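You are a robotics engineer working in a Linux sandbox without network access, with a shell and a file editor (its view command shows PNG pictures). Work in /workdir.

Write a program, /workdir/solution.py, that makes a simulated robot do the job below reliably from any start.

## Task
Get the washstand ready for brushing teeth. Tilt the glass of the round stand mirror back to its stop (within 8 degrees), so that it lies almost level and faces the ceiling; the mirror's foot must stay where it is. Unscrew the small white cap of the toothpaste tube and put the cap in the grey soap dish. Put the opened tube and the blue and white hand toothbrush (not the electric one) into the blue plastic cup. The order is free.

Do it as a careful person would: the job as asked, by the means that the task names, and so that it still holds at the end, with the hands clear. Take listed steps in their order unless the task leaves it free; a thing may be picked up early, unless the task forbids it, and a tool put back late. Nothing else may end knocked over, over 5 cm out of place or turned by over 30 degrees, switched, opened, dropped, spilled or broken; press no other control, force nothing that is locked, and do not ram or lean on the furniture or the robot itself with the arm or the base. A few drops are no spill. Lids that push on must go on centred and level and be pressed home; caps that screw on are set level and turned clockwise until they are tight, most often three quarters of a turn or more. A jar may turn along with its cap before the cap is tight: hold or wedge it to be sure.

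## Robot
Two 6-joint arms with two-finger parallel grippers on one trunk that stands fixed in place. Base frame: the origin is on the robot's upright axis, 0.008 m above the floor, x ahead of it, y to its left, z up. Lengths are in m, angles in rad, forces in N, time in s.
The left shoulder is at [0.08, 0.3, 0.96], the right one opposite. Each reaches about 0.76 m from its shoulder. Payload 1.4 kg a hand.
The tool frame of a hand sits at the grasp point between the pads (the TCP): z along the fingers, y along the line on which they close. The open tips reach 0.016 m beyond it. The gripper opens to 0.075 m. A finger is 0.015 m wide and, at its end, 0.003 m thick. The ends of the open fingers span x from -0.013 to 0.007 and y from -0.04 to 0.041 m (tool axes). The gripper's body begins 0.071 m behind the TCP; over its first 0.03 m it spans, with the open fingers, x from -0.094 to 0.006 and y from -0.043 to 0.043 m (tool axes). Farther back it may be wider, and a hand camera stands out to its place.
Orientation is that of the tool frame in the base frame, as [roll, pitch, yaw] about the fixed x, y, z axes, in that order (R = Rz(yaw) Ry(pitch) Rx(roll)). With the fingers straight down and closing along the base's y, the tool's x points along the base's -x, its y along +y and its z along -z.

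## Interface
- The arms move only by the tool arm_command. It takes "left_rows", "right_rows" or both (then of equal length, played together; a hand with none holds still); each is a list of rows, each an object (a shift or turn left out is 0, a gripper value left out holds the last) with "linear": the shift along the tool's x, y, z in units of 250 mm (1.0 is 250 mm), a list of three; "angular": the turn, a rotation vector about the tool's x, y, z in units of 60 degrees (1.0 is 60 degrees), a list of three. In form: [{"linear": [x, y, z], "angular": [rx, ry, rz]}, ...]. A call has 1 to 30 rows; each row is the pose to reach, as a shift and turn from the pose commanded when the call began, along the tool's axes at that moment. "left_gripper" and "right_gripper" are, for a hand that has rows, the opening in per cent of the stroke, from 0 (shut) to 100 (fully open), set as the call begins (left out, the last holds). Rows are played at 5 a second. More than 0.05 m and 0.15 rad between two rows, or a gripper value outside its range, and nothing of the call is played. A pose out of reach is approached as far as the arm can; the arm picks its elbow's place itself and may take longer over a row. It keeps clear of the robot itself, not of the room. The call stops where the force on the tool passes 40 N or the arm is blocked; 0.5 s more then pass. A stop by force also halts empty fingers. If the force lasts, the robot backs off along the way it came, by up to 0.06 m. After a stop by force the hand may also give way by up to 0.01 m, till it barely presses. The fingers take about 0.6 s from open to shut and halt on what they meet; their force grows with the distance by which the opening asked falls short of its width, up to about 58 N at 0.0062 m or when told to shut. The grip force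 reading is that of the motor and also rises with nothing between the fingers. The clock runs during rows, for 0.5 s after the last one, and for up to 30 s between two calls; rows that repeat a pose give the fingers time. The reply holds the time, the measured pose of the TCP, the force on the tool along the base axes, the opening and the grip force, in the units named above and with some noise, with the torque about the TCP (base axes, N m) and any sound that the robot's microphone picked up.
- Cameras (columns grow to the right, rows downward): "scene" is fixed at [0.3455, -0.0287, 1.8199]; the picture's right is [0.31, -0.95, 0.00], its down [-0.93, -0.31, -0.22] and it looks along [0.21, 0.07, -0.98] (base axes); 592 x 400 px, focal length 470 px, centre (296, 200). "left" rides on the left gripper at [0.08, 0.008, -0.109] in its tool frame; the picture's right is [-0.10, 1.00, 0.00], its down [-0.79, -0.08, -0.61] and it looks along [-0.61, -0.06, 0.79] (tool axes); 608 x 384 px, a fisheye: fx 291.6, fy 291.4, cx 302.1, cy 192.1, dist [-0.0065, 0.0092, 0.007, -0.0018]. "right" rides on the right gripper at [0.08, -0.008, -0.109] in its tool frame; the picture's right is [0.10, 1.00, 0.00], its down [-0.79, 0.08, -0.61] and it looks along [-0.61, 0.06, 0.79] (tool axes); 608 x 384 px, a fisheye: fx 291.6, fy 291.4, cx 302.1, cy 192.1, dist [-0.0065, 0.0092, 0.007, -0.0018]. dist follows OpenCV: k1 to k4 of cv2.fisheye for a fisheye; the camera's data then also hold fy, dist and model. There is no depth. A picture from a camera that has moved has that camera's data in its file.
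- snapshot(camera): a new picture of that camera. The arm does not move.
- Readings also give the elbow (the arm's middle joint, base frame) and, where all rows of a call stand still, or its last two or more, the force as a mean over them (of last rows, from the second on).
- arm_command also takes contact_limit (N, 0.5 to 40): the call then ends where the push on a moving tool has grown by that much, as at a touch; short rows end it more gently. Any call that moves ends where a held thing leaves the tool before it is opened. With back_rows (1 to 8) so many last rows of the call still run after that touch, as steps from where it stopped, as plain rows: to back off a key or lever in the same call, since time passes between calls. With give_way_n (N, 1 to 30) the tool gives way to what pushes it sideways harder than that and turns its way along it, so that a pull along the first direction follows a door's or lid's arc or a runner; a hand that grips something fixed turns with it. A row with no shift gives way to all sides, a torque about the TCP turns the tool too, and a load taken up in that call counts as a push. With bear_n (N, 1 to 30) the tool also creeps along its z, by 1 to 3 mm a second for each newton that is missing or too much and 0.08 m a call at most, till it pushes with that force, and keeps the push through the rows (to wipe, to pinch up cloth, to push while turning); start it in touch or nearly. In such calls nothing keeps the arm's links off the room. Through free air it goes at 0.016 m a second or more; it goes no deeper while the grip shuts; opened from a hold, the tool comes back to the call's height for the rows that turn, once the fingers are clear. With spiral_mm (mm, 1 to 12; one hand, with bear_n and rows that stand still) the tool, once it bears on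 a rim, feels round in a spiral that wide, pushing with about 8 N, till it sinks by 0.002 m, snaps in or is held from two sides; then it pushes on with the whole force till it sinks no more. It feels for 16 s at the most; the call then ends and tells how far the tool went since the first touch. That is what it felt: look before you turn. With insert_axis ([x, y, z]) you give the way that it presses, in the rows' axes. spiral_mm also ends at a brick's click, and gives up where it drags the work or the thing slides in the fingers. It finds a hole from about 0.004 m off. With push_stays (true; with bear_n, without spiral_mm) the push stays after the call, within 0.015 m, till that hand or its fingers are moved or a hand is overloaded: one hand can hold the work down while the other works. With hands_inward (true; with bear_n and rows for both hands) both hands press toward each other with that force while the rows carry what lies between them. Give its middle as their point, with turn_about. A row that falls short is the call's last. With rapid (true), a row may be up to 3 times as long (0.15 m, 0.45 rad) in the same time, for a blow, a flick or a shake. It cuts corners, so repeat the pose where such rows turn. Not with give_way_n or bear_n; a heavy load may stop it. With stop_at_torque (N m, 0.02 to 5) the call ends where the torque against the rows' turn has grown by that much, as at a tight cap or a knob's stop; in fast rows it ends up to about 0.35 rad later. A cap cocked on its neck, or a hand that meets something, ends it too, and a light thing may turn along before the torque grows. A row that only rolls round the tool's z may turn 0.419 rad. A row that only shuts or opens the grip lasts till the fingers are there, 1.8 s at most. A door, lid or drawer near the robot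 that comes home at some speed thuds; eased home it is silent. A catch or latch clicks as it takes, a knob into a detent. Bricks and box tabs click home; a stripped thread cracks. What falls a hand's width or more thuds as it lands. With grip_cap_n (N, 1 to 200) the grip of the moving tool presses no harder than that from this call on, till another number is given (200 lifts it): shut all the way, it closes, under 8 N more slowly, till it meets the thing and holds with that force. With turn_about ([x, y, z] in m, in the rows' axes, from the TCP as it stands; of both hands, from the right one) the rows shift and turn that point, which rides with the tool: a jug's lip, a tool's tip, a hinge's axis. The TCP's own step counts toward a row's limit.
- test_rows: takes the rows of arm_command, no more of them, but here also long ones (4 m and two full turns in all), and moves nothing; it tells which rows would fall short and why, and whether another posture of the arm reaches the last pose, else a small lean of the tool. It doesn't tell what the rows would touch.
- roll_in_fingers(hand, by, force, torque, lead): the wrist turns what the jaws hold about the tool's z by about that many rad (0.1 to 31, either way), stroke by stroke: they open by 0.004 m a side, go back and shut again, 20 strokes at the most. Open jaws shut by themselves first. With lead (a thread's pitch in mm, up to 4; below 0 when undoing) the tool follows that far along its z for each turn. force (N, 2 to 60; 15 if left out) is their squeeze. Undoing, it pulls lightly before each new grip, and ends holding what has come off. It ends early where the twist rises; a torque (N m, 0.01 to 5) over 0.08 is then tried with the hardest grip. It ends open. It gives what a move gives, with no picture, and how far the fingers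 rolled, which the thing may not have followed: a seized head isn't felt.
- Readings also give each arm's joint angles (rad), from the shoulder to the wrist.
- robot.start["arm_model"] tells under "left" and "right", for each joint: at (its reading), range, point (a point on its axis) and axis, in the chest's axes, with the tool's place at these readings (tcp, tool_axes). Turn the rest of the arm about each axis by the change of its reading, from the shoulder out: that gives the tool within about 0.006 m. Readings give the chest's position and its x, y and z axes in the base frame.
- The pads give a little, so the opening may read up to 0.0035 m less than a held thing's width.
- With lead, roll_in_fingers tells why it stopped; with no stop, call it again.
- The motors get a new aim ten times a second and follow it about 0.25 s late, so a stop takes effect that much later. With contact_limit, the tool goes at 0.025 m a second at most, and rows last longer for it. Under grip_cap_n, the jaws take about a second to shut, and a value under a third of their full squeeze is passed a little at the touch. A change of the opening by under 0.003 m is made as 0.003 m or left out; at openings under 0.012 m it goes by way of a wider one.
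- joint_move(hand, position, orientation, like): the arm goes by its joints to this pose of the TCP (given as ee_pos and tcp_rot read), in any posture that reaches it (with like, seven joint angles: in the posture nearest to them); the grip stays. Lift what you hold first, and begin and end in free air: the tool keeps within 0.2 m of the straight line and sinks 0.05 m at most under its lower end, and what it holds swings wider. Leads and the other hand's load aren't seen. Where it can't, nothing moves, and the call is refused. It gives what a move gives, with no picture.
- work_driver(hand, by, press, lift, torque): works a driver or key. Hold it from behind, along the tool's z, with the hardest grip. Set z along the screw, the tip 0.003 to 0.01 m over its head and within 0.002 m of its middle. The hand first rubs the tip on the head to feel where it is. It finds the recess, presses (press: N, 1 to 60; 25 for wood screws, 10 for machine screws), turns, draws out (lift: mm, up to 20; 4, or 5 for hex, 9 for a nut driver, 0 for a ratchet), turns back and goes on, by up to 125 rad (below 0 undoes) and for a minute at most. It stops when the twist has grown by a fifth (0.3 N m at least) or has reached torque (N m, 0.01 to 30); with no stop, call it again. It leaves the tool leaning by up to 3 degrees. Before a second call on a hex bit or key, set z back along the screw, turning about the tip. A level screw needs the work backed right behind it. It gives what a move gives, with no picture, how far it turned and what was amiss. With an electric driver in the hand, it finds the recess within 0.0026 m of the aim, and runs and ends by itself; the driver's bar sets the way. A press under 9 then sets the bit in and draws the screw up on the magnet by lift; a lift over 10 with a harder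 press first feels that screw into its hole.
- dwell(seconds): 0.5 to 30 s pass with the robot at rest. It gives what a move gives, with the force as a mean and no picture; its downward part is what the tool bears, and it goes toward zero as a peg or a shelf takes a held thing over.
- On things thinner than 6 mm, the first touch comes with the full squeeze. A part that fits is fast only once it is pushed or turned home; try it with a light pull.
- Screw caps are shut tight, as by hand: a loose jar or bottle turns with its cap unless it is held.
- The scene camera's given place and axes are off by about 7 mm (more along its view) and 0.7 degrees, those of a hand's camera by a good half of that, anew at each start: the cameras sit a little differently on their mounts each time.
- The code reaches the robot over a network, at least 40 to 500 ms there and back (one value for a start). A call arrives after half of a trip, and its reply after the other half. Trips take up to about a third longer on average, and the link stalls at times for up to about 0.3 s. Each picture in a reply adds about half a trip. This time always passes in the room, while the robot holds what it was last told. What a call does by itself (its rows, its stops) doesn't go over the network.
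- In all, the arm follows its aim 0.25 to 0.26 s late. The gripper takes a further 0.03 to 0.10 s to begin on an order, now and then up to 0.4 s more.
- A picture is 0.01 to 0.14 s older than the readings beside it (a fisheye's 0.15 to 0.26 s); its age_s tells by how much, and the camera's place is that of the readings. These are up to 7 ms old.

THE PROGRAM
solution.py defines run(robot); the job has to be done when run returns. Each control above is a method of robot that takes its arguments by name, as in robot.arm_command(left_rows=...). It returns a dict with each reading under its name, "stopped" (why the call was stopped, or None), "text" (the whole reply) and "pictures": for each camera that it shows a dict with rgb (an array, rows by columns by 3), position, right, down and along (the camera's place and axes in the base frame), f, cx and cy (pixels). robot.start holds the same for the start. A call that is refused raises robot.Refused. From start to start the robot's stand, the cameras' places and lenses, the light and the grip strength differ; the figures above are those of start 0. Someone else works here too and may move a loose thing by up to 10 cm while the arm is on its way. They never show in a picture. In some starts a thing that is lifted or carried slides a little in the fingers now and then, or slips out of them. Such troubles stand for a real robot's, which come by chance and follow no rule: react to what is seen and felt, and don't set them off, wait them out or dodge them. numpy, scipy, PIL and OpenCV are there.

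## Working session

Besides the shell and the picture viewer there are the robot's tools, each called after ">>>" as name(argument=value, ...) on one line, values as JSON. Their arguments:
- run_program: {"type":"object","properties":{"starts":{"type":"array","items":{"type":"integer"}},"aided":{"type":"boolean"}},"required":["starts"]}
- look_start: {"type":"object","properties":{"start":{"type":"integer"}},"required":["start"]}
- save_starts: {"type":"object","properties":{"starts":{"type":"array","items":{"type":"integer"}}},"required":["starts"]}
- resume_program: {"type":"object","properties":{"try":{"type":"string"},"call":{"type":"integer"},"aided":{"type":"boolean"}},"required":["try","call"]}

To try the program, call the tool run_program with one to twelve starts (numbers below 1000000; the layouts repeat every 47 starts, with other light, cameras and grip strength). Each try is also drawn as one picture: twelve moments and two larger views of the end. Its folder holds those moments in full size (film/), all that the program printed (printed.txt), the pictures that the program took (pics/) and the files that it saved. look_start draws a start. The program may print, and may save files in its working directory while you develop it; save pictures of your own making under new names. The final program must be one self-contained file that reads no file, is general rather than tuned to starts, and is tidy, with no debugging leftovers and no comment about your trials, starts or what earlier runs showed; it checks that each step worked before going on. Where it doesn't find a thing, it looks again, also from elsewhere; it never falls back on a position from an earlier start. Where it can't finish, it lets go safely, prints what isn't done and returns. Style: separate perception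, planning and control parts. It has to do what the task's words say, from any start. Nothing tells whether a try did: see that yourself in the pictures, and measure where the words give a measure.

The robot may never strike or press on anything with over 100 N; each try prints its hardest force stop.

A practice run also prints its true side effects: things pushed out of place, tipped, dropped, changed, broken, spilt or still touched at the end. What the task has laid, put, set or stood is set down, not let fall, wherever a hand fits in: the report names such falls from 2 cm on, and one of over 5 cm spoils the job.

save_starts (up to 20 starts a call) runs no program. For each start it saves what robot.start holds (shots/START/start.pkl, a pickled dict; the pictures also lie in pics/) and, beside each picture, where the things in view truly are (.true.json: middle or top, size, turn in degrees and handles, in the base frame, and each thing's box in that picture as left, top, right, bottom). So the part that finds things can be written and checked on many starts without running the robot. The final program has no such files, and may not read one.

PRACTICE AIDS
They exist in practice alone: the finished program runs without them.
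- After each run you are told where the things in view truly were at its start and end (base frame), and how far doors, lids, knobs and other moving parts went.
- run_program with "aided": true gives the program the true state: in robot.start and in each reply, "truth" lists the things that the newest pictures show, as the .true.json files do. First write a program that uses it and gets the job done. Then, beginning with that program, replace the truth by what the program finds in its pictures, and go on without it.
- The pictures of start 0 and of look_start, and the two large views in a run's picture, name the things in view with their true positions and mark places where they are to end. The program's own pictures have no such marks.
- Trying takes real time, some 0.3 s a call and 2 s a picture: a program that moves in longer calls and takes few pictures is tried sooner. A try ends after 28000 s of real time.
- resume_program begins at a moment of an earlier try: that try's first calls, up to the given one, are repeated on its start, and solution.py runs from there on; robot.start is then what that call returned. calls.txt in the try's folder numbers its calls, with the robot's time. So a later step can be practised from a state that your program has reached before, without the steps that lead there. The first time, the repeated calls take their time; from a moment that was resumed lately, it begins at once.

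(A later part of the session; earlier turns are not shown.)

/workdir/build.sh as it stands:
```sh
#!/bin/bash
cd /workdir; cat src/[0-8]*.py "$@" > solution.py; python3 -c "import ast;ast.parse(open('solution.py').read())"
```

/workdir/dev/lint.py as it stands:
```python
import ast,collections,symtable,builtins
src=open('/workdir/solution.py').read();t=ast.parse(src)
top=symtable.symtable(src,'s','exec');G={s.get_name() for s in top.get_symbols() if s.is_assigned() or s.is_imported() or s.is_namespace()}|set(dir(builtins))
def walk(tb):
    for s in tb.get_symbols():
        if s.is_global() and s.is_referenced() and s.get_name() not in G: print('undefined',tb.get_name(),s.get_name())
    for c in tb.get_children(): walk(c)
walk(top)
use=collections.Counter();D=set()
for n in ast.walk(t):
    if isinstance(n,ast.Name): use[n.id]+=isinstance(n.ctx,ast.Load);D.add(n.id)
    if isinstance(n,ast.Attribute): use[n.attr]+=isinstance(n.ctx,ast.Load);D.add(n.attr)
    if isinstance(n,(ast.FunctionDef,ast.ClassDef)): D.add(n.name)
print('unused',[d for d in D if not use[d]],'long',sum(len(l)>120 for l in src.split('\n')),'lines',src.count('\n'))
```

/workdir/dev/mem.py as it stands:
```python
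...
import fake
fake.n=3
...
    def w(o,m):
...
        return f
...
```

```bash
cd /workdir && cat src/20_calibration.py
```

```text
# ======================================================================================
# Perception: cameras, and what the counter's veins tell about their true places
# ======================================================================================

def blur(image, sigma):
    return cv2.GaussianBlur(image, (0, 0), sigma)


def sample(image, pixels, mode=cv2.INTER_LINEAR):
    """The image's values at pixel positions (..., 2); 0 outside."""
    pixels = np.asarray(pixels, np.float32)
    shape = pixels.shape[:-1] + image.shape[2:]
    if pixels.size == 0:
        return np.zeros(shape, image.dtype)
    return cv2.remap(image, np.ascontiguousarray(pixels.reshape(-1, pixels.shape[-2], 2)), None, mode).reshape(shape)


class View:
    """One picture, with its lens, its camera's pose and the arms' postures (joint angles and opening)."""

    def __init__(self, camera, picture):
        self.camera, self.postures, self.arm_balls = camera, {}, NO_BALLS
        self.rgb = np.asarray(picture["rgb"], np.uint8)
        axes = np.c_[picture["right"], picture["down"], picture["along"]]
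        self.read_pose = make_pose(Rotation.from_matrix(axes).as_matrix(), picture["position"])
        self.pose = self.read_pose
        self.focal = np.array([picture["f"], picture.get("fy", picture["f"])], float)
        self.centre = np.array([picture["cx"], picture["cy"]], float)
        self.fisheye = np.asarray(picture["dist"], float) if picture.get("model") == "fisheye" else None

    def _stretch(self, angle):
        return np.polyval(np.r_[self.fisheye[::-1], 1], angle**2)

    def project(self, points):
        local = (np.asarray(points) - place(self.pose)) @ self.pose[:3, :3]
        if self.fisheye is None:
            return local[..., :2] / np.maximum(local[..., 2:], 1e-3) * self.focal + self.centre
        radius = np.hypot(local[..., :1], local[..., 1:2]) + 1e-12
        angle = np.arctan2(radius, local[..., 2:])
        return local[..., :2] * (angle * self._stretch(angle) / radius) * self.focal + self.centre

    def local_rays(self, pixels):
        flat = (np.asarray(pixels, float) - self.centre) / self.focal
        if self.fisheye is None:
            return unit(np.concatenate([flat, np.ones_like(flat[..., :1])], -1))
        angle = radius = np.linalg.norm(flat, axis=-1, keepdims=True)
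        for _ in range(6):
            angle = radius / self._stretch(angle)
        return np.concatenate([unit(flat) * np.sin(angle), np.cos(angle)], -1)

    def sees(self, points):
        """Which points are in the picture and not behind an arm."""
        distance = np.linalg.norm(points - place(self.pose), axis=-1)
        return distance < sample(self._free_depth, self.project(points), cv2.INTER_NEAREST)

    def _free_depth(self):
        """How far the sight of each pixel goes before it meets an arm or the rim of the lens."""
        far = 10.0
        depth = np.full(self.rgb.shape[:2], far if self.fisheye is None else 0, np.float32)
        cv2.circle(depth, np.rint(self.centre).astype(int).tolist(), depth.shape[1] // 2, far, -1)
        local = apply(inverse(self.pose), self.arm_balls[:, :3])
        distances, pixels = np.linalg.norm(local, axis=1), np.rint(self.project(self.arm_balls[:, :3])).astype(int)
        for i in np.argsort(-distances):
            radius = self.arm_balls[i, 3] + 0.001
            if local[i, 2] > radius:
                size = round(self.focal[0] * radius / distances[i])
                cv2.circle(depth, pixels[i].tolist(), size, distances[i] - radius, -1)
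        return cv2.erode(depth, np.ones((5, 5)), borderValue=0)

    def tint(self):
        """The logarithm of each pixel's colour, relative to that of the counter."""
        colour = blur(self.rgb.astype(np.float32), 0.6)
        grey = colour.mean(-1)
        low, high = np.percentile(grey, [70, 90])
        return np.log(0.94 * colour / (np.median(colour[(grey >= low) & (grey <= high)], 0) + 1) + 0.06)


def hit_level(camera_pose, local_rays, height):
    """Where rays meet a level plane, and how x and y there follow a small motion of the camera."""
    rays = local_rays @ camera_pose[:3, :3].T
    reach = rays * (height - camera_pose[2, 3]) / rays[:, 2:]
    slide = np.concatenate([np.broadcast_to(np.eye(2), (len(rays), 2, 2)), -(rays[:, :2] / rays[:, 2:])[..., None]], -1)
    return place(camera_pose) + reach, np.concatenate([slide, -slide @ skew(reach)], -1)


def bare_stone(view):
    """Mask of the pixels that are bright and without colour, like the bare counter."""
    colour = blur(view.rgb.astype(np.float32), 1.0)
    grey = colour.mean(-1)
    bright = np.percentile(grey, 80)
    colour /= np.median(colour[grey >= 0.9 * bright], 0) + 1e-3
    saturation = np.ptp(colour, axis=-1) / (colour.mean(-1) + 0.02)
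    mask = (grey > 0.6 * bright) & (saturation < 0.13) & (view.rgb.min(-1) < 250)
    size = 3 if view.fisheye is None else 7
    return cv2.erode(mask.astype(np.uint8), np.ones((size, size)), borderValue=0)


class VeinMatcher:
    """Finds points of the counter that a hand's picture and the scene picture both show."""

    COARSE = dict(fine=1.5, wide=6.0, half=14, stride=12)
    FINE = dict(fine=0.8, wide=4.0, half=10, stride=9)

    def __init__(self, scene, view, height):
        self.scene, self.view, self.height = scene, view, height
        self.points = map_points(height)
        self.layers = {v: (blur(np.log1p(v.rgb.mean(-1, dtype=np.float32)), sigma), bare_stone(v))
                       for v, sigma in ((scene, 0.3), (view, 1.0))}

    def _veins(self, view, fine, wide):
        shade, mask = self.layers[view]
        pixels = view.project(self.points)
        mask = sample(mask, pixels, cv2.INTER_NEAREST).astype(np.float32)
        mask *= np.linalg.norm(self.points - place(view.pose), axis=-1) < 3.2 * (view.pose[2, 3] - self.height)
        shade = sample(shade, pixels) * mask
        band = blur(shade, fine) / (blur(mask, fine) + 1e-4) - blur(shade, wide) / (blur(mask, wide) + 1e-4)
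        return np.tanh(band * mask / 0.025), mask

    def _correlate(self, search, fine, wide, half, stride):
        """Patch centres, and each patch's likeness to the scene picture at shifts up to `search` cells."""
        known, known_mask = self._veins(self.scene, fine, wide)
        seen, seen_mask = self._veins(self.view, fine, wide)
        cover = cv2.blur(known_mask * seen_mask, (2 * half + 1,) * 2)
        rim = half + search
        cells = [(i, j) for i in range(rim, seen.shape[0] - rim, stride)
                 for j in range(rim, seen.shape[1] - rim, stride) if cover[i, j] > 0.55]
        if len(cells) < 25:
            raise StepFailed("too little of the counter is in view")
        likeness = [cv2.matchTemplate(known[i - rim:i + rim + 1, j - rim:j + rim + 1],
                                      seen[i - half:i + half + 1, j - half:j + half + 1], cv2.TM_CCORR_NORMED)
                    for i, j in cells]
        return self.points[tuple(np.transpose(cells))], np.array(likeness)

    def _local_rays(self, view, points):
        return unit(apply(inverse(view.pose), points))

    def _follow(self, centres):
        return hit_level(self.view.pose, self._local_rays(self.view, centres), self.height)[1] / MAP_STEP

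    def _search_pose(self, search, spread):
        """Moves the hand's camera to where all patches together agree best with the scene picture."""
        centres, likeness = self._correlate(search, **self.COARSE)
        votes, follow = np.maximum(likeness, 0)**2, self._follow(centres).reshape(-1, 6)
        rng = np.random.default_rng(0)

        def agreement(motions):
            cells = np.rint(motions @ follow.T).astype(int).reshape(len(motions), -1, 2)
            inside = (np.abs(cells) <= search).all(-1)
            cells = np.clip(cells + search, 0, 2 * search)
            return (votes[np.arange(len(centres)), cells[..., 0], cells[..., 1]] * inside).sum(1)

        best, cover = np.zeros(6), spread
        for count in (6000, 1000, 1000, 1000, 1000):
            trials = np.vstack([best, rng.multivariate_normal(best, cover, count)])
            score = np.concatenate([agreement(batch) for batch in np.array_split(trials, count // 200)])
            leaders = trials[np.argsort(-score)[:25]]
            best, cover = leaders[0], np.cov(leaders.T) + 4e-4 * spread
        self.view.pose = nudge(best, place(self.view.pose)) @ self.view.pose

    def _peaks(self, search):
        """Centres of well-matched patches, their shifts (cells) and weights that say how sharp those are."""
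        centres, likeness = self._correlate(search, **self.FINE)
        inner = likeness[:, 1:-1, 1:-1].reshape(len(centres), -1)
        rows, columns = np.add(np.unravel_index(inner.argmax(1), (2 * search - 1,) * 2), 1)

        def at(i, j):
            return likeness[np.arange(len(centres)), rows + i, columns + j]

        slope = np.stack([at(1, 0) - at(-1, 0), at(0, 1) - at(0, -1)], -1) / 2
        mixed = (at(1, 1) + at(-1, -1) - at(1, -1) - at(-1, 1)) / 4
        curve = np.stack([at(1, 0) + at(-1, 0) - 2 * at(0, 0), mixed, mixed, at(0, 1) + at(0, -1) - 2 * at(0, 0)], -1)
        sharp, ways = np.linalg.eigh(-curve.reshape(-1, 2, 2))
        sharp = np.maximum(sharp, 0.01)
        rest = np.clip(np.einsum("kij,ki->kj", ways, slope) / sharp, -1, 1)
        shifts = np.stack([rows, columns], -1) - search + np.einsum("kij,kj->ki", ways, rest)
        weights = np.sqrt(12 * sharp / (1.05 - at(0, 0))[:, None])[..., None] * ways.transpose(0, 2, 1)
        good = at(0, 0) > 0.45
        return centres[good], shifts[good], weights[good], len(centres)

    def pairs(self, spread):
        """Rays of both cameras to the same points, with weights; spread is the covariance of the pose."""
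        self._search_pose(26, spread)
        self._search_pose(8, spread / 9)
        for search in (4, 3):
            centres, shifts, weights, tried = self._peaks(search)
            hand_rays = self._local_rays(self.view, centres)
            design, wanted = weights @ self._follow(centres), np.einsum("kij,kj->ki", weights, shifts)
            motion = np.zeros(6)
            for tolerance in (16, 16, 8, 4, 4, 4):
                trust = 1 / (1 + ((wanted - design @ motion)**2).sum(1) / tolerance)
                motion = np.linalg.solve(np.einsum("k,kij,kil->jl", trust, design, design) + inverse(spread),
                                         np.einsum("k,kij,ki->j", trust, design, wanted))
            self.view.pose = nudge(motion, place(self.view.pose)) @ self.view.pose
        good = trust > 0.4
        if good.sum() < max(30, 0.25 * tried):
            raise StepFailed("the counter's veins do not match")
        scene_rays = self._local_rays(self.scene, centres + MAP_STEP * np.c_[shifts, np.zeros(len(shifts))])
        return hand_rays[good], scene_rays[good], (weights * np.sqrt(trust / 6)[:, None, None] / MAP_STEP)[good]


def find_fingertips(views, expected):
    """Pixels of the two open fingertips: they stay dark while the counter passes behind them."""
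    grey = np.sort([v.rgb.mean(-1, dtype=np.float32) for v in views], axis=0)[(2 * len(views)) // 3]
    tips = []
    for near in expected:
        zoom, half = 4, 26
        patch = cv2.getRectSubPix(grey, (2 * half + 1,) * 2, tuple(map(float, near)))
        patch = cv2.resize(patch, None, fx=zoom, fy=zoom, interpolation=cv2.INTER_CUBIC)
        dark = (patch < (np.median(patch) + patch.min()) / 2).astype(np.uint8)
        count, labels, stats, _ = cv2.connectedComponentsWithStats(dark)
        if count < 2:
            return None
        rows, columns = np.nonzero(labels == 1 + stats[1:, cv2.CC_STAT_AREA].argmax())
        if rows.min() == 0 or rows.max() < len(patch) - 1:
            return None
        tip = np.array([columns[rows < rows.min() + 3 * zoom].mean(), rows.min()])
        tips.append(near - half + (tip + 0.5) / zoom - 0.5)
    return np.array(tips)


class Calibration:
    """The true places of arms, cameras and counter, which the readings give only roughly.

    The unknowns are the scene camera's misplacement, the counter's height and, for each arm,
    the misplacement of its root, the offsets of its joints and the misplacement of its camera.
    """

    SCENE, HEIGHT = slice(0, 6), 6
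    ARM = {"left": slice(7, 25), "right": slice(25, 43)}
    ARM_DOUBT = np.r_[[0.02] * 3, 0.006, 0.014, 0.006, [0.01] * 3, 0.07, 0.05, 0.07, [0.003] * 3, [0.006] * 3]
    DOUBT = np.r_[0.007, 0.007, 0.012, [0.01] * 3, 0.02, ARM_DOUBT, ARM_DOUBT]
    POSE_NOISE = np.r_[[0.0005] * 3, [0.0015] * 3]
    START_DOUBT = 0.002
    USUAL_COUNTER_HEIGHT = 0.78
    OPEN_TIPS = np.array([[0.005, -0.0397, 0.016], [0.005, 0.0397, 0.016]])

    def __init__(self, start_tools, start_views):
        self.start_tools, self.scene = start_tools, start_views["scene"]
        self.read_mounts = {hand: inverse(start_tools[hand]) @ start_views[hand].read_pose for hand in HANDS}
        self.errors = np.zeros(len(self.DOUBT))
        self.covariance = np.diag(self.DOUBT**2)
        self.matches, self.tip_rays = [], {}

    @property
    def counter(self):
        return self.USUAL_COUNTER_HEIGHT + self.errors[self.HEIGHT]

    def _arm(self, hand):
        root, offsets, mount = self.errors[self.ARM[hand]].reshape(3, 6)
        return nudge(root, ARM_ROOT[hand]), offsets, mount

    def mount(self, hand):
        return self.read_mounts[hand] @ nudge(self._arm(hand)[2])

    def tool(self, hand, q):
        """Where the tool truly is when the joints read q."""
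        root, offsets, _ = self._arm(hand)
        return root @ arm_chain(hand, q + offsets + arm_sag(q))[0]

    def angles(self, hand, tool):
        """Like arm_angles, but the readings at which the tool truly has this pose."""
        root, offsets, _ = self._arm(hand)
        q, slack = arm_angles(hand, inverse(root) @ tool)
        return q - offsets - arm_sag(q - offsets), slack

    def camera(self, view):
        if view.camera == "scene":
            return nudge(self.errors[self.SCENE], place(view.read_pose)) @ view.read_pose
        return self.tool(view.camera, view.postures[view.camera][0]) @ self.mount(view.camera)

    def locate(self, view):
        """Tells the view where its camera and the arms truly were."""
        view.pose = self.camera(view)
        view.arm_balls = np.vstack([arm_balls(hand, self.tool(hand, q), width)
                                    for hand, (q, width) in view.postures.items()])

    def _slopes(self, change, part):
        """Derivatives of change(), which is 0 at the present errors, by the errors in `part`."""
        columns = {}
        for i in range(part.start, part.stop):
            self.errors[i] += 1e-5
            columns[i] = change() / 1e-5
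            self.errors[i] -= 1e-5
        blank = 0 * columns[part.start]
        return np.stack([columns.get(i, blank) for i in range(len(self.errors))], -1)

    def _camera_slopes(self, view):
        pose = self.camera(view)
        part = self.SCENE if view.camera == "scene" else self.ARM[view.camera]
        slopes = self._slopes(lambda: difference(self.camera(view), pose), part)
        slopes[2, self.HEIGHT] = -1
        return pose, slopes

    def add_view(self, scene, view):
        """Learns from one picture of the counter by a hand's camera; False if it is of no use."""
        scene.pose = self.camera(scene)
        view.pose, slopes = self._camera_slopes(view)
        loose = 0.004 if self.matches else 0.012
        spread = slopes @ self.covariance @ slopes.T + np.diag(np.r_[[loose] * 3, [0.01] * 3]**2)
        try:
            self.matches.append((view, *VeinMatcher(scene, view, self.counter).pairs(spread)))
        except StepFailed:
            return False
        self._solve(2)
        return True

    def add_fingertips(self, views):
        """Ties a hand's camera to its fingers, from pictures taken with the hand fully open."""
        hand, view = views[0].camera, views[0]
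        expected = view.project(apply(view.pose @ inverse(self.mount(hand)), self.OPEN_TIPS))
        tips = find_fingertips(views, expected)
        if tips is not None and np.abs(np.diff(tips - expected, axis=0)).max() < 7:
            self.tip_rays[hand] = view.local_rays(tips)
            self._solve(2)

    def view_count(self, hand):
        return sum(match[0].camera == hand for match in self.matches)

    def _anchor_miss(self, hand):
        """How far the TCP at the start is from its reading, and the fingertips from where they are seen."""
        start = self.start_tools[hand]
        miss = (place(self.tool(hand, arm_angles(hand, start)[0])) - place(start)) / self.START_DOUBT
        if hand not in self.tip_rays:
            return miss
        tip_rays = unit(apply(inverse(self.mount(hand)), self.OPEN_TIPS))
        return np.r_[miss, (tip_rays - self.tip_rays[hand]).ravel() / 0.003]

    def _solve(self, rounds):
        for _ in range(rounds):
            normal, pull = np.diag(self.DOUBT**-2), -self.errors / self.DOUBT**2
            scene_pose, scene_slopes = self._camera_slopes(self.scene)
            for view, hand_rays, scene_rays, weights in self.matches:
                pose, slopes = self._camera_slopes(view)
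                by_hand, follow = hit_level(pose, hand_rays, self.counter)
                by_scene, scene_follow = hit_level(scene_pose, scene_rays, self.counter)
                miss = np.einsum("kij,kj->ki", weights, (by_hand - by_scene)[:, :2]).ravel()
                own = (weights @ follow).reshape(-1, 6)
                design = own @ slopes - (weights @ scene_follow).reshape(-1, 6) @ scene_slopes
                # Misses count relative to the scene camera's height, so that shrinking all gains nothing.
                design -= np.outer(miss, scene_slopes[2]) / (scene_pose[2, 3] - self.counter)
                # Each picture's pose also has a small error of its own, which is eliminated here.
                excused = own @ np.linalg.solve(own.T @ own + np.diag(self.POSE_NOISE**-2), own.T @ design)
                normal += (design - excused).T @ design
                pull -= (design - excused).T @ miss
            for hand in HANDS:
                miss = self._anchor_miss(hand)
                design = self._slopes(lambda: self._anchor_miss(hand) - miss, self.ARM[hand])
                normal += design.T @ design
                pull -= design.T @ miss
            self.covariance = inverse(normal)
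            self.errors += self.covariance @ pull
```

```bash
cd /workdir && cat src/30_finding.py
```

```text
# ======================================================================================
# Perception: finds the things by fitting their outlines to the pictures
# ======================================================================================

RED, BLUE, DARK, PLAIN, FACE = range(5)
FAINT_EDGE = np.array([0.15, 0.1, 0.12, 0.08], np.float32)
ROUND = (np.arange(36) + 0.5) * 10 * DEG
LENGTHWISE = aimed(EX, EZ)
GLOW = 0.001  # by how much the bright counter makes a dark thing look smaller
CAMERA_DOUBTS = {"scene": 0.001, "left": 0.002, "right": 0.002}

# Short pieces of edge: their middles, the directions across them and off the paint, the paint and their lengths.
Outline = collections.namedtuple("Outline", "points across paint length")


class Fit(collections.namedtuple("Fit", "pose quality overall as_seen")):
    """A thing's pose, and how much of its most telling paint's outline and of its whole outline was found there.

    as_seen is the pose as the first view's camera has it, which includes the present error of that camera's arm.
    """

    @property
    def match(self):
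        return (self.quality + self.overall) / 2


NO_FIT = Fit(None, 0.0, 0.0, None)


class Surface:
    """A painted mesh made of closed rings, which follow each other like the turns of a right-handed screw."""

    def __init__(self, points, paint):
        self.points, self.paint = points, np.broadcast_to(paint, points.shape[:2])
        self.tangents = np.roll(points, -1, 1) - np.roll(points, 1, 1), np.gradient(points, axis=0)
        self.normals = unit(np.cross(*map(unit, self.tangents)))

    def outline(self, eye):
        """The edges that the eye sees, where the surface turns away and where its paint changes."""
        sight = unit(eye - self.points)
        facing = (sight * self.normals).sum(-1)
        for way, tangents in enumerate(self.tangents):
            points, normals, paint, next_facing = (np.roll(values, -1, way) for values in
                                                   (self.points, self.normals, self.paint, facing))
            linked = np.arange(len(points))[:, None] < len(points) - 1 + way
            across = np.cross(tangents, sight) / 2
            length = np.linalg.norm(across, axis=-1)
            at = linked & (facing * next_facing < 0)
            part = (facing[at] / (facing - next_facing)[at])[:, None]
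            yield Outline(self.points[at] + part * (points - self.points)[at],
                          unit(self.normals[at] + part * (normals - self.normals)[at]),
                          np.minimum(paint[at], PLAIN), length[at])
            at = linked & (paint != self.paint) & (facing > 0.15)
            outward = (across * (points - self.points)).sum(-1) * (paint - self.paint)
            yield Outline((points + self.points)[at] / 2, unit(across[at]) * np.sign(outward[at, None]),
                          np.minimum(paint, self.paint)[at], length[at])


def rings(profile, squareness=2.0):
    """Mesh points round the z axis, from rows of a height and one or two half sizes. A doubled row is a sharp edge."""
    profile = np.asarray(profile, float)
    ring = heading(ROUND) / np.linalg.norm(heading(ROUND), squareness, axis=1, keepdims=True) + EZ
    return ring * profile[:, None, [1, -1, 0]]


def cylinder(radius, low, high):
    return rings([(low, radius / 2), (low, radius), *((z, radius) for z in np.linspace(low, high, 4)),
                  (high, radius), (high, radius / 2)])


def tube_surface(capped):
    along = TUBE_SHOULDER - 0.001 - 0.004 * np.arange(36)[::-1]
    top = CAP_SEAT + CAP_LENGTH
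    cap = [(z, CAP_RADIUS) for z in (CAP_SEAT, top - 0.011, top - 0.006, top - 0.0004, top - 0.0004)]
    cap += [(top, CAP_RADIUS - 0.0004), (top, CAP_RADIUS - 0.0004), (top, CAP_RADIUS / 2)]
    nozzle = [(CAP_SEAT, 0.005), (TUBE_LENGTH, 0.004)]
    end = np.array(cap if capped else nozzle)[:, [0, 1, 1]]
    profile = np.vstack([np.column_stack([along, *tube_section(along)]), end])
    label = (np.abs(profile[:, :1] - 0.093) < 0.04) & (np.abs(ROUND - 115 * DEG) > 55 * DEG)
    badge = (np.abs(profile[:, :1] - 0.027) < 0.014) & (np.abs(ROUND - 90 * DEG) < 40 * DEG)
    paint = np.select([label, badge, profile[:, :1] < top], [RED, BLUE, PLAIN], FACE)
    return Surface(apply(LENGTHWISE, rings(profile)), paint)


def brush_surface():
    along = 0.0035 + 0.00385 * np.r_[0:25, 25:42:2]
    width = np.interp(along, [0, 0.02, 0.045, 0.092, 0.15], [0.004, 0.0068, 0.0076, 0.0055, 0.003])
    grip = np.abs(along[:, None] - 0.0593) < 0.0346
    return Surface(apply(LENGTHWISE, rings(np.c_[along, width, 0.68 * width])[:, 1::3]), np.where(grip, BLUE, PLAIN))


def vessel_surface(foot, rim, height, paint, squareness=2.0):
    wall, inward = np.linspace([0, *foot], [height, *rim], 2 + int(height / 0.01)), [1, 0.5, 0.5]
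    return Surface(rings([wall[0] * inward, wall[0], *wall, wall[-1], wall[-1] * inward], squareness), paint)


def yoke_surface():
    wire = apply(shift((MIRROR_RADIUS + 0.008) * EY), 0.003 * heading(ROUND[::3]))
    return Surface(apply(shift(MIRROR_PIVOT * EZ) @ turn(EX, np.linspace(np.pi, 2 * np.pi, 17)), wire), DARK)


SURFACES = {
    "tube": [tube_surface(capped=True)],
    "open tube": [tube_surface(capped=False)],
    "cap": [Surface(apply(LENGTHWISE, cylinder(CAP_RADIUS, 0, CAP_LENGTH)), PLAIN)],
    "brush": [brush_surface()],
    "cup": [vessel_surface([CUP_FOOT_RADIUS - GLOW] * 2, [CUP_RIM_RADIUS - GLOW] * 2, CUP_HEIGHT - GLOW, BLUE)],
    "dish": [vessel_surface(DISH_HALF - 0.015, DISH_HALF - 0.0025, DISH_HEIGHT - 0.002, DARK, squareness=5.5)],
    "mirror": [Surface(cylinder(MIRROR_FOOT_RADIUS, 0, 0.0035), DARK), yoke_surface()],
    "glass": [Surface(apply(LENGTHWISE, cylinder(MIRROR_RADIUS, -GLASS_THICKNESS / 2, GLASS_THICKNESS / 2)), PLAIN)],
}


def visible_outline(surfaces, pose, view, counts):
    eye = apply(inverse(pose), place(view.pose))[0]
    local = Outline(*map(np.concatenate, zip(*(part for surface in surfaces for part in surface.outline(eye)))))
    outline = local._replace(points=apply(pose, local.points), across=local.across @ pose[:3, :3].T)
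    seen = view.sees(outline.points) & counts(place(view.pose), outline.points)
    return Outline(*(values[seen] for values in outline))


def hues(tint):
    """How red, how blue and how dark a tint is."""
    red, green, blue = np.moveaxis(tint, -1, 0)
    return np.array([np.maximum(red - green - np.abs(blue - green), 0), np.maximum(blue - green - 0.05, 0),
                     -(red + green + blue) / 3])


def edge_strengths(view, outline, offsets):
    """How clearly, from 0 to 1, the picture shows each piece's kind of edge at each offset across it."""
    points, across, paint = outline.points[:, None], outline.across[:, None], outline.paint[:, None]
    sight = points - place(view.pose)
    pixel = np.linalg.norm(sight, axis=-1, keepdims=True) / view.focal[0]
    half = np.maximum(1.1 * pixel, max(0.0006, 1.5 * (offsets[1] - offsets[0])))
    lines = points + offsets[:, None] * across + np.multiply.outer([-1, 0, 1], half * np.cross(unit(sight), across))
    inner, outer = (sample(view.tint, view.project(lines + side * half * across)).mean(0) for side in (-1, 1))
    contrasts = [*(hues(inner) - hues(outer)), np.sqrt(((inner - outer)**2).mean(-1))]
    contrast = cv2.GaussianBlur(np.maximum(np.choose(paint, contrasts), 0), (7, 1), 1.0)
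    return cv2.GaussianBlur(contrast / (cv2.dilate(contrast, np.ones((1, 15))) + FAINT_EDGE[paint]), (7, 1), 1.2)


def climb(profiles, follow, centre, starts):
    """The likeliest amounts that are reached from any of the starts, and the profiles' values there.

    Each amount is normally distributed; profile k is read follow[k] @ (amounts - centre) from its middle.
    """
    def read(table, trials):
        at = (trials - centre) @ follow.T + table.shape[1] // 2
        return sample(table, np.stack(np.broadcast_arrays(at, np.arange(len(table))), -1))

    slopes = np.gradient(profiles, axis=1)
    bends = np.maximum(-np.diff(profiles, 2, axis=1).min(1), 0)
    give = inverse(0.6 * follow.T @ (bends[:, None] * follow) + np.eye(len(centre)))
    for kept in (60, 12, 1):
        pace = 0
        for _ in range(12):
            pace = 0.7 * pace + (read(slopes, starts) @ follow - starts) @ give
            starts = starts + pace
        starts = starts[np.argsort(0.5 * (starts**2).sum(1) - read(profiles, starts).sum(1))[:kept]]
    return starts[0], read(profiles, starts)[0]


def fit_outline(surfaces, views, pose, pivot, freedom, counts):
    """Moves a thing from the pose to where its outline best matches the pictures.

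    Each row of freedom is a likely motion about the pivot, as nudge takes it. Each camera may
    still be a little off its place. counts(eye, points) tells which points of the outline to use.
    """
    motions = {}
    for i, (camera, doubt) in enumerate(CAMERA_DOUBTS.items()):
        motions[camera] = np.vstack([freedom, doubt * np.eye(9, 3, -3 * i) @ np.eye(3, 6)])
    rng, amounts = np.random.default_rng(0), np.zeros(len(freedom) + 9)
    for spread, step, count in ((1.4, 0.0012, 300), (0.6, 0.0006, 150), (0.25, 0.0003, 60)):
        outlines = {view: visible_outline(surfaces, nudge(amounts @ motions[view.camera], pivot) @ pose, view, counts)
                    for view in views}
        outlines = {view: outline for view, outline in outlines.items() if len(outline.points)}
        if not outlines:
            return NO_FIT
        whole = Outline(*map(np.concatenate, zip(*outlines.values())))
        follow = np.vstack([np.c_[part.across, np.cross(part.points - pivot, part.across)] @ motions[view.camera].T
                            for view, part in outlines.items()])
        offsets = step * np.arange(-35, 36)
        strengths = np.vstack([edge_strengths(view, part, offsets) for view, part in outlines.items()])
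        worth = np.where(whole.paint == PLAIN, 350, 550)
        starts = amounts + spread * np.linspace(0, 1, count)[:, None]**0.3 * rng.normal(size=(count, len(amounts)))
        profiles = (strengths * (worth * whole.length)[:, None]).astype(np.float32)
        amounts, values = climb(profiles, follow / step, amounts, starts)
    matched, telling = values / worth, whole.paint == min(surface.paint.min() for surface in surfaces)
    enough = max(0.1, 2.7 * np.ptp(surfaces[0].points[..., 1]))
    return Fit(pose=nudge(amounts[:len(freedom)] @ freedom, pivot) @ pose,
               quality=matched[telling].sum() / max(enough, whole.length[telling].sum()),
               overall=matched.sum() / max(enough, whole.length.sum()),
               as_seen=nudge(amounts @ motions[views[0].camera], pivot) @ pose)


def paint_map(view, paint):
    """How much, from 0 to 1, each pixel looks like that paint."""
    red, green, blue = np.moveaxis(view.tint, -1, 0)
    if paint == RED:
        return np.clip((red - green - 2 * np.abs(blue - green) - 0.03) / 0.25, 0, 1)
    if paint == BLUE:
        return np.clip((blue - green - 0.2) / 0.2, 0, 1)
    return np.clip((-green - 0.15) / 0.3, 0, 1) * np.clip((0.35 - np.ptp(view.tint, axis=-1)) / 0.15, 0, 1)


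def fine_detail(image):
    """How much sharp detail, from 0 to 1, there is round each pixel."""
    return np.tanh(blur(np.abs(image - blur(image, 2.0)).mean(-1), 1.0) / 0.06)


def likely_patches(views, images, height, size, region):
    """Poses in a region of the map where a patch of that length and width stands out most in the views' images."""
    points = map_points(height)
    total = count = np.zeros(points.shape[:2], np.float32)
    for view, image in zip(views, images):
        seen = view.sees(points)
        total, count = total + seen * sample(image, view.project(points)), count + seen
    level = total / (count + 0.3)
    half = int((max(size) * 0.65 + 0.012) / MAP_STEP)
    offsets = MAP_STEP * np.moveaxis(np.mgrid[-half:half + 1, -half:half + 1], 0, -1)
    yaws = np.arange(0, np.pi, np.pi if size[0] == size[1] else 10 * DEG)
    responses = []
    for yaw in yaws:
        outside = (np.abs(offsets @ turn(EZ, yaw)[:2, :2]) - np.divide(size, 2)).max(-1)
        patch, halo = outside <= 0, (outside > 0.003) & (outside < 0.018)
        responses.append(cv2.filter2D(level, -1, patch / patch.sum() - halo / halo.sum()))
    best, best_yaw = region * np.max(responses, 0), yaws[np.argmax(responses, 0)]
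    poses = []
    while len(poses) < 4 and best.max() > 0.04:
        cell = np.unravel_index(best.argmax(), best.shape)
        poses.append(shift(points[cell]) @ turn(EZ, best_yaw[cell]))
        best[np.linalg.norm(points - points[cell], axis=-1) < max(size)] = 0
    return poses


# The patch of paint that gives a resting thing away: its size, its height above the counter, the poses
# that the thing may have in the patch's frame, and the least match of a fit that is to be believed.
Patch = collections.namedtuple("Patch", "paint size height poses least_match")
STAYING_BONUS = 0.07  # by how much worse a fit may match where the thing was seen before
CAP_PATCH = (0.02, 0.02)
FALLEN_HEIGHTS = (0, DISH_HEIGHT / 2, DISH_HEIGHT, CUP_HEIGHT / 2, CUP_HEIGHT)
ENDS = (np.eye(4), turn(EZ, np.pi))
TUBE_SIDES = turn(EY, -3.7 * DEG) @ turn(EX, [0, np.pi])
BRUSH_SIDES = (np.eye(4), shift(0.0025 * EZ) @ turn(EX, np.pi / 2))
PATCHES = {
    "tube": Patch(RED, (0.08, 0.012), 0.0065,
                  [end @ side @ shift(-0.093 * EX) for end in ENDS for side in TUBE_SIDES], 0.32),
    "brush": Patch(BLUE, (0.07, 0.012), 0.005,
                   [end @ side @ shift(-0.059 * EX) for end in ENDS for side in BRUSH_SIDES], 0.45),
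    "cup": Patch(BLUE, (0.07, 0.07), 0.055, [shift(-0.055 * EZ)], 0.37),
    "mirror": Patch(DARK, (0.098, 0.098), 0.0, turn(EZ, [-0.3, 0, 0.3]), 0.35),
    "dish": Patch(DARK, (0.118, 0.084), 0.015, shift(-0.015 * EZ) @ turn(EZ, np.arange(6) * np.pi / 6), 0.38),
}


def freedom_at_rest(sideways, yaw, upward=0.0002, tip=0.0):
    return np.diag([sideways, sideways, upward, tip, tip, yaw])


def freedom_in_fingers(tool, load):
    """A long thing between the pads may slide along them, swivel and roll."""
    x, y, z = tool[:3, :3].T
    shifts = np.array([0.005 * x, 0.0015 * y, 0.005 * z])
    turns = np.array([0.07 * y, 0.08 * axis(load, 0), 0.02 * np.cross(y, axis(load, 0))])
    return np.block([[shifts, 0 * shifts], [0 * turns, turns]])


def nearest_views(views, point, count=5):
    """The views that show most detail round the point, in their given order."""
    around = point + 0.05 * heading(ROUND[::4])
    detail = [view.sees(around).mean() * view.focal[0] / np.linalg.norm(point - place(view.pose)) for view in views]
    return [views[i] for i in sorted(np.argsort(detail)[-count:])]


def best_fit(fits):
    return max(fits, key=lambda fit: fit.match, default=NO_FIT)


def map_counter(scene, height):
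    """The washstand as the scene picture shows it, still without its things."""
    bare = (scene.tint[..., 1] > -0.5) & (np.ptp(scene.tint, axis=-1) < 0.2)
    bare = sample(bare.astype(np.uint8), scene.project(map_points(height)), cv2.INTER_NEAREST)
    contours, _ = cv2.findContours(cv2.morphologyEx(bare, cv2.MORPH_OPEN, np.ones((15, 15))),
                                   cv2.RETR_EXTERNAL, cv2.CHAIN_APPROX_SIMPLE)
    if not contours:
        raise StepFailed("the counter was not found")
    top = cv2.fillConvexPoly(np.zeros_like(bare), cv2.convexHull(max(contours, key=cv2.contourArea)), 1)
    inside, outside, free = (MAP_STEP * cv2.distanceTransform(mask, cv2.DIST_L2, 5)
                             for mask in (top, 1 - top, top & bare))
    return Washstand(height, inside - outside, free)


class Finder:
    """Keeps the washstand and the hands' holds up to date from pictures; moves nothing.

    Each method gives a Fit, or None if it did not see what it looked for.
    """

    def __init__(self, washstand, arms, first_scene):
        self.washstand, self.arms, self.first_scene = washstand, arms, first_scene

    def _unscreened(self, name):
        """A test for points of a thing that no other thing hides from an eye."""
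        loads = [moved_balls(arm.tool @ arm.hold, SHAPES[arm.load] + [0, 0, 0, 0.004])
                 for arm in self.arms.values() if arm.load not in (None, name)]
        screens = np.vstack([self.washstand.screens(["mirror" if name == "glass" else name]), *loads])
        return lambda eye, points: sight_gap(eye, points, screens) > 0

    def _fit(self, name, views, pose, pivot, freedom, counts=None):
        surfaces = SURFACES["open tube" if name == "tube" and not self.washstand.capped else name]
        counts = counts or self._unscreened(name)
        return fit_outline(surfaces, nearest_views(views, pivot), pose, pivot, freedom, counts)

    def _may_be_dish(self, pose, views):
        """Whether what has the dish's outline there is grey, and is not the mirror."""
        if "mirror" in self.washstand.poses and np.linalg.norm(place(pose - self.washstand.poses["mirror"])) < 0.07:
            return False
        points, counts = apply(pose, 0.022 * heading(ROUND) + DISH_HEIGHT * EZ), self._unscreened("dish")
        tints = np.vstack([sample(view.tint, view.project(points))[view.sees(points) & counts(place(view.pose), points)]
                           for view in views])
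        return (np.ptp(tints, axis=1) > 0.2).sum() < 0.35 * len(tints)

    def _region(self, name):
        """The part of the map in which a thing can be: near where it was or fell, or else anywhere before the robot."""
        washstand = self.washstand
        if name in washstand.poses:
            centre, radius = washstand.middle(name), 0.17
        elif name in washstand.fallen:
            centre, radius = washstand.fallen[name], 0.38
        else:
            centre, radius = 0.35 * EX, 0.6
        return (washstand.edge_distances > -0.02) & (np.linalg.norm(MAP_XY - centre[:2], axis=-1) < radius)

    def _keep(self, name, fit, believed):
        if not believed:
            return None
        self.washstand.poses[name] = fit.pose
        return fit

    def on_counter(self, name, views):
        washstand, patch = self.washstand, PATCHES[name]
        images = [paint_map(view, patch.paint) for view in views]
        fallen = name in washstand.fallen
        starts = [spot @ pose for rise in (FALLEN_HEIGHTS if fallen else [0]) for spot in
                  likely_patches(views, images, washstand.counter + patch.height + rise, patch.size, self._region(name))
                  for pose in patch.poses]
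        freedom = freedom_at_rest(0.008, 0.07, 0.008, 0.2) if fallen else freedom_at_rest(0.008, 0.07)
        known = [washstand.poses[name]] if name in washstand.poses else []

        def fitted(start, part=1.0):
            return self._fit(name, views, start, apply(start, MIDDLES[name])[0], part * freedom)

        fits = (fit for fit in map(fitted, starts + known) if fit.quality > 0.5 * patch.least_match)
        fit = best_fit(fit for fit in fits if name != "dish" or self._may_be_dish(fit.pose, views))
        fit = NO_FIT if fit is NO_FIT else fitted(fit.pose)
        stayed = best_fit(fitted(pose, 0.3) for pose in known)
        if stayed.match + STAYING_BONUS > max(fit.match, patch.least_match):
            return self._keep(name, stayed, True)
        return self._keep(name, fit, fit.match > patch.least_match)

    def in_hand(self, hand, views):
        """Looks for a load near its known hold, and then for one that has slid or swivelled far."""
        arm = self.arms[hand]
        tool, load = arm.tool, arm.tool @ arm.hold
        freedom = freedom_in_fingers(tool, load)
        near = [nudge(3 * sign * freedom[i], place(tool)) @ load for i in (0, 2, 3) for sign in (-1, 1)]
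        far = [nudge(np.r_[0, 0, 0, swivel * axis(tool, 1)], place(tool)) @ load @ shift(slide * EX)
               for swivel, slide in zip(*grid(np.linspace(-1.5, 1.5, 13), np.linspace(-0.06, 0.06, 7)))]
        fit = self._fit(arm.load, views, load, place(tool), freedom)
        fit = fit._replace(overall=fit.overall + 0.05)
        for starts in (near, far):
            fit = best_fit([fit] + [self._fit(arm.load, views, start, place(tool), freedom) for start in starts])
            if fit.match > PATCHES[arm.load].least_match + 0.05:
                break
        if fit.match < PATCHES[arm.load].least_match - 0.03:
            return None
        arm.hold = inverse(tool) @ fit.as_seen
        return fit

    def _leaning_in_cup(self, name):
        """Poses in which the brush, or a flat side of the tube, may lean on the cup's rim, each with its freedom."""
        floor = place(self.washstand.poses["cup"]) + CUP_FLOOR * EZ
        for way in ROUND[::4]:
            out, across = heading(way), heading(way + np.pi / 2)
            if name == "brush":
                freedom = freedom_at_rest(0.005, 0.25, 0.002, 0.1)
                yield standing(floor - 0.008 * out, 0.037 * out + CUP_HEIGHT * EZ, way), freedom
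                continue
            round_the_rim, leaning = 0.25 * np.r_[0.027 * across, EZ], np.r_[0, 0, 0, 0.06 * across]
            freedom = np.vstack([freedom_at_rest(0.0015, 0.05, 0.001, 0.015), round_the_rim, leaning])
            for foot, side in zip(*grid([-0.016, 0.01], [-1, 1])):
                along = (0.028 - foot) * out + CUP_HEIGHT * EZ
                yield standing(floor + foot * out, along, way + side * np.pi / 2), freedom

    def in_cup(self, name, views):
        """Looks for the part of a long thing that stands out of the cup and is not in line with the other one."""
        washstand, other = self.washstand, "tube" if name == "brush" else "brush"
        neighbour = moved_balls(washstand.poses[other], SHAPES[other]) if washstand.cup_holds(other) else NO_BALLS

        def counts(eye, points):
            apart = sight_gap(eye, 2 * points - eye, neighbour) > 0.003
            return apart & (points[:, 2] > washstand.counter + CUP_HEIGHT)

        starts = list(self._leaning_in_cup(name))
        if washstand.cup_holds(name) and name == "brush":
            starts.append((washstand.poses[name], starts[0][1]))
        fits = [self._fit(name, views, start, apply(start, CUP_HEIGHT * EX)[0], freedom, counts)
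                for start, freedom in starts]
        fit = best_fit(fits if name == "tube" else [fit._replace(quality=fit.overall) for fit in fits])
        return self._keep(name, fit, fit.quality > (0.22 if name == "tube" else 0.45))

    def _cap_near(self, spots, views, least_match):
        """Looks for the cap at each of the spots. Its pose is given as if it lay."""
        attitudes = [turn(EY, np.pi / 2), *turn(EZ, np.arange(4) * np.pi / 4)]
        freedom = freedom_at_rest(0.004, 0.25, 0.001, 0.1)
        fit = best_fit(self._fit("cap", views, shift(spot) @ attitude @ shift(-MIDDLES["cap"]), spot, freedom)
                       for spot in spots for attitude in attitudes)
        if fit.match < least_match:
            return None
        pose, as_seen = shift(apply(np.array([fit.pose, fit.as_seen]), MIDDLES["cap"])[:, 0] - MIDDLES["cap"])
        return self._keep("cap", fit._replace(pose=pose, as_seen=as_seen), True)

    def cap_in_dish(self, views):
        """Looks where something small in the dish is bright, and where the cap was last."""
        washstand = self.washstand
        height = washstand.counter + DISH_FLOOR + CAP_RADIUS
        region = washstand.over_dish(map_points(height))
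        spots = [washstand.middle("cap")] if washstand.dish_holds("cap") else []
        for view in views:
            bright = np.clip(view.tint.min(-1) / 0.7 + 0.8, 0, 1)
            spots += map(place, likely_patches([view], [bright], height, CAP_PATCH, region)[:1])
        return self._cap_near(spots, views, 0.54)

    def cap_on_counter(self, views):
        """Looks where something small has come since the start or has sharp edges."""
        washstand = self.washstand
        scene = next(view for view in views if view.camera == "scene")
        height = washstand.counter + CAP_RADIUS
        region = self._region("cap") & (MAP_XY[..., 0] < FARTHEST_PICK)
        cells = np.dstack([map_points(height), 0 * region])[:, :, None]
        region &= washstand.clearance(cells, ("cap", "counter")) > 0.004
        patches = likely_patches([scene], [fine_detail(scene.tint - self.first_scene.tint)], height, CAP_PATCH, region)
        patches += likely_patches(views, [fine_detail(view.tint) for view in views], height, CAP_PATCH, region)
        return self._cap_near(map(place, patches), views, 0.57)

    def mirror_tilt(self, views):
        pivot = self.washstand.poses["mirror"] @ shift(MIRROR_PIVOT * EZ)
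        freedom = np.vstack([freedom_at_rest(0.002, 0.02), np.r_[0, 0, 0, 5 * DEG * axis(pivot, 1)]])
        fit = best_fit(self._fit("glass", views, pivot @ turn(EY, tilt), place(pivot), freedom)
                       for tilt in np.linspace(0, MIRROR_STOP, 8))
        if fit.quality < 0.4:
            return None
        self.washstand.mirror_tilt = np.clip(difference(fit.pose, pivot)[3:] @ axis(pivot, 1), 0, MIRROR_STOP)
        return fit
```

```bash
cd /workdir && ./build.sh && python3 dev/lint.py && wc -l solution.py && md5sum solution.py && cat /sys/fs/cgroup/memory.events 2>/dev/null; free -m; cat dev/mem.py
```

```text
unused ['run', '__init__', '_'] long 0 lines 2211
2211 solution.py
43f7beaa3160e7df6bb2599b44bcf19f  solution.py
               total        used        free      shared  buff/cache   available
Mem:            3984         365        3137          13         712        3619
Swap:              0           0           0
import resource,tracemalloc,sys
sys.argv=['x']
from fake import *
import fake
fake.n=3
print('base',rss())
tracemalloc.start();P={}
for m in [m for m in vars(Planner) if m[0]!='_' and m!='reach']:
    def w(o,m):
        def f(*a,**k):
            tracemalloc.reset_peak();b=tracemalloc.get_traced_memory()[0];t=time.time();r=o(*a,**k);P.setdefault(m,[]).append(((tracemalloc.get_traced_memory()[1]-b)>>20,round(time.time()-t)));return r
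        return f
    setattr(Planner,m,w(getattr(Planner,m),m))
run(Fake(3));print({k:(len(v),max(v),sum(t for _,t in v)) for k,v in P.items()},rss(),resource.getrusage(0).ru_maxrss>>10)
```

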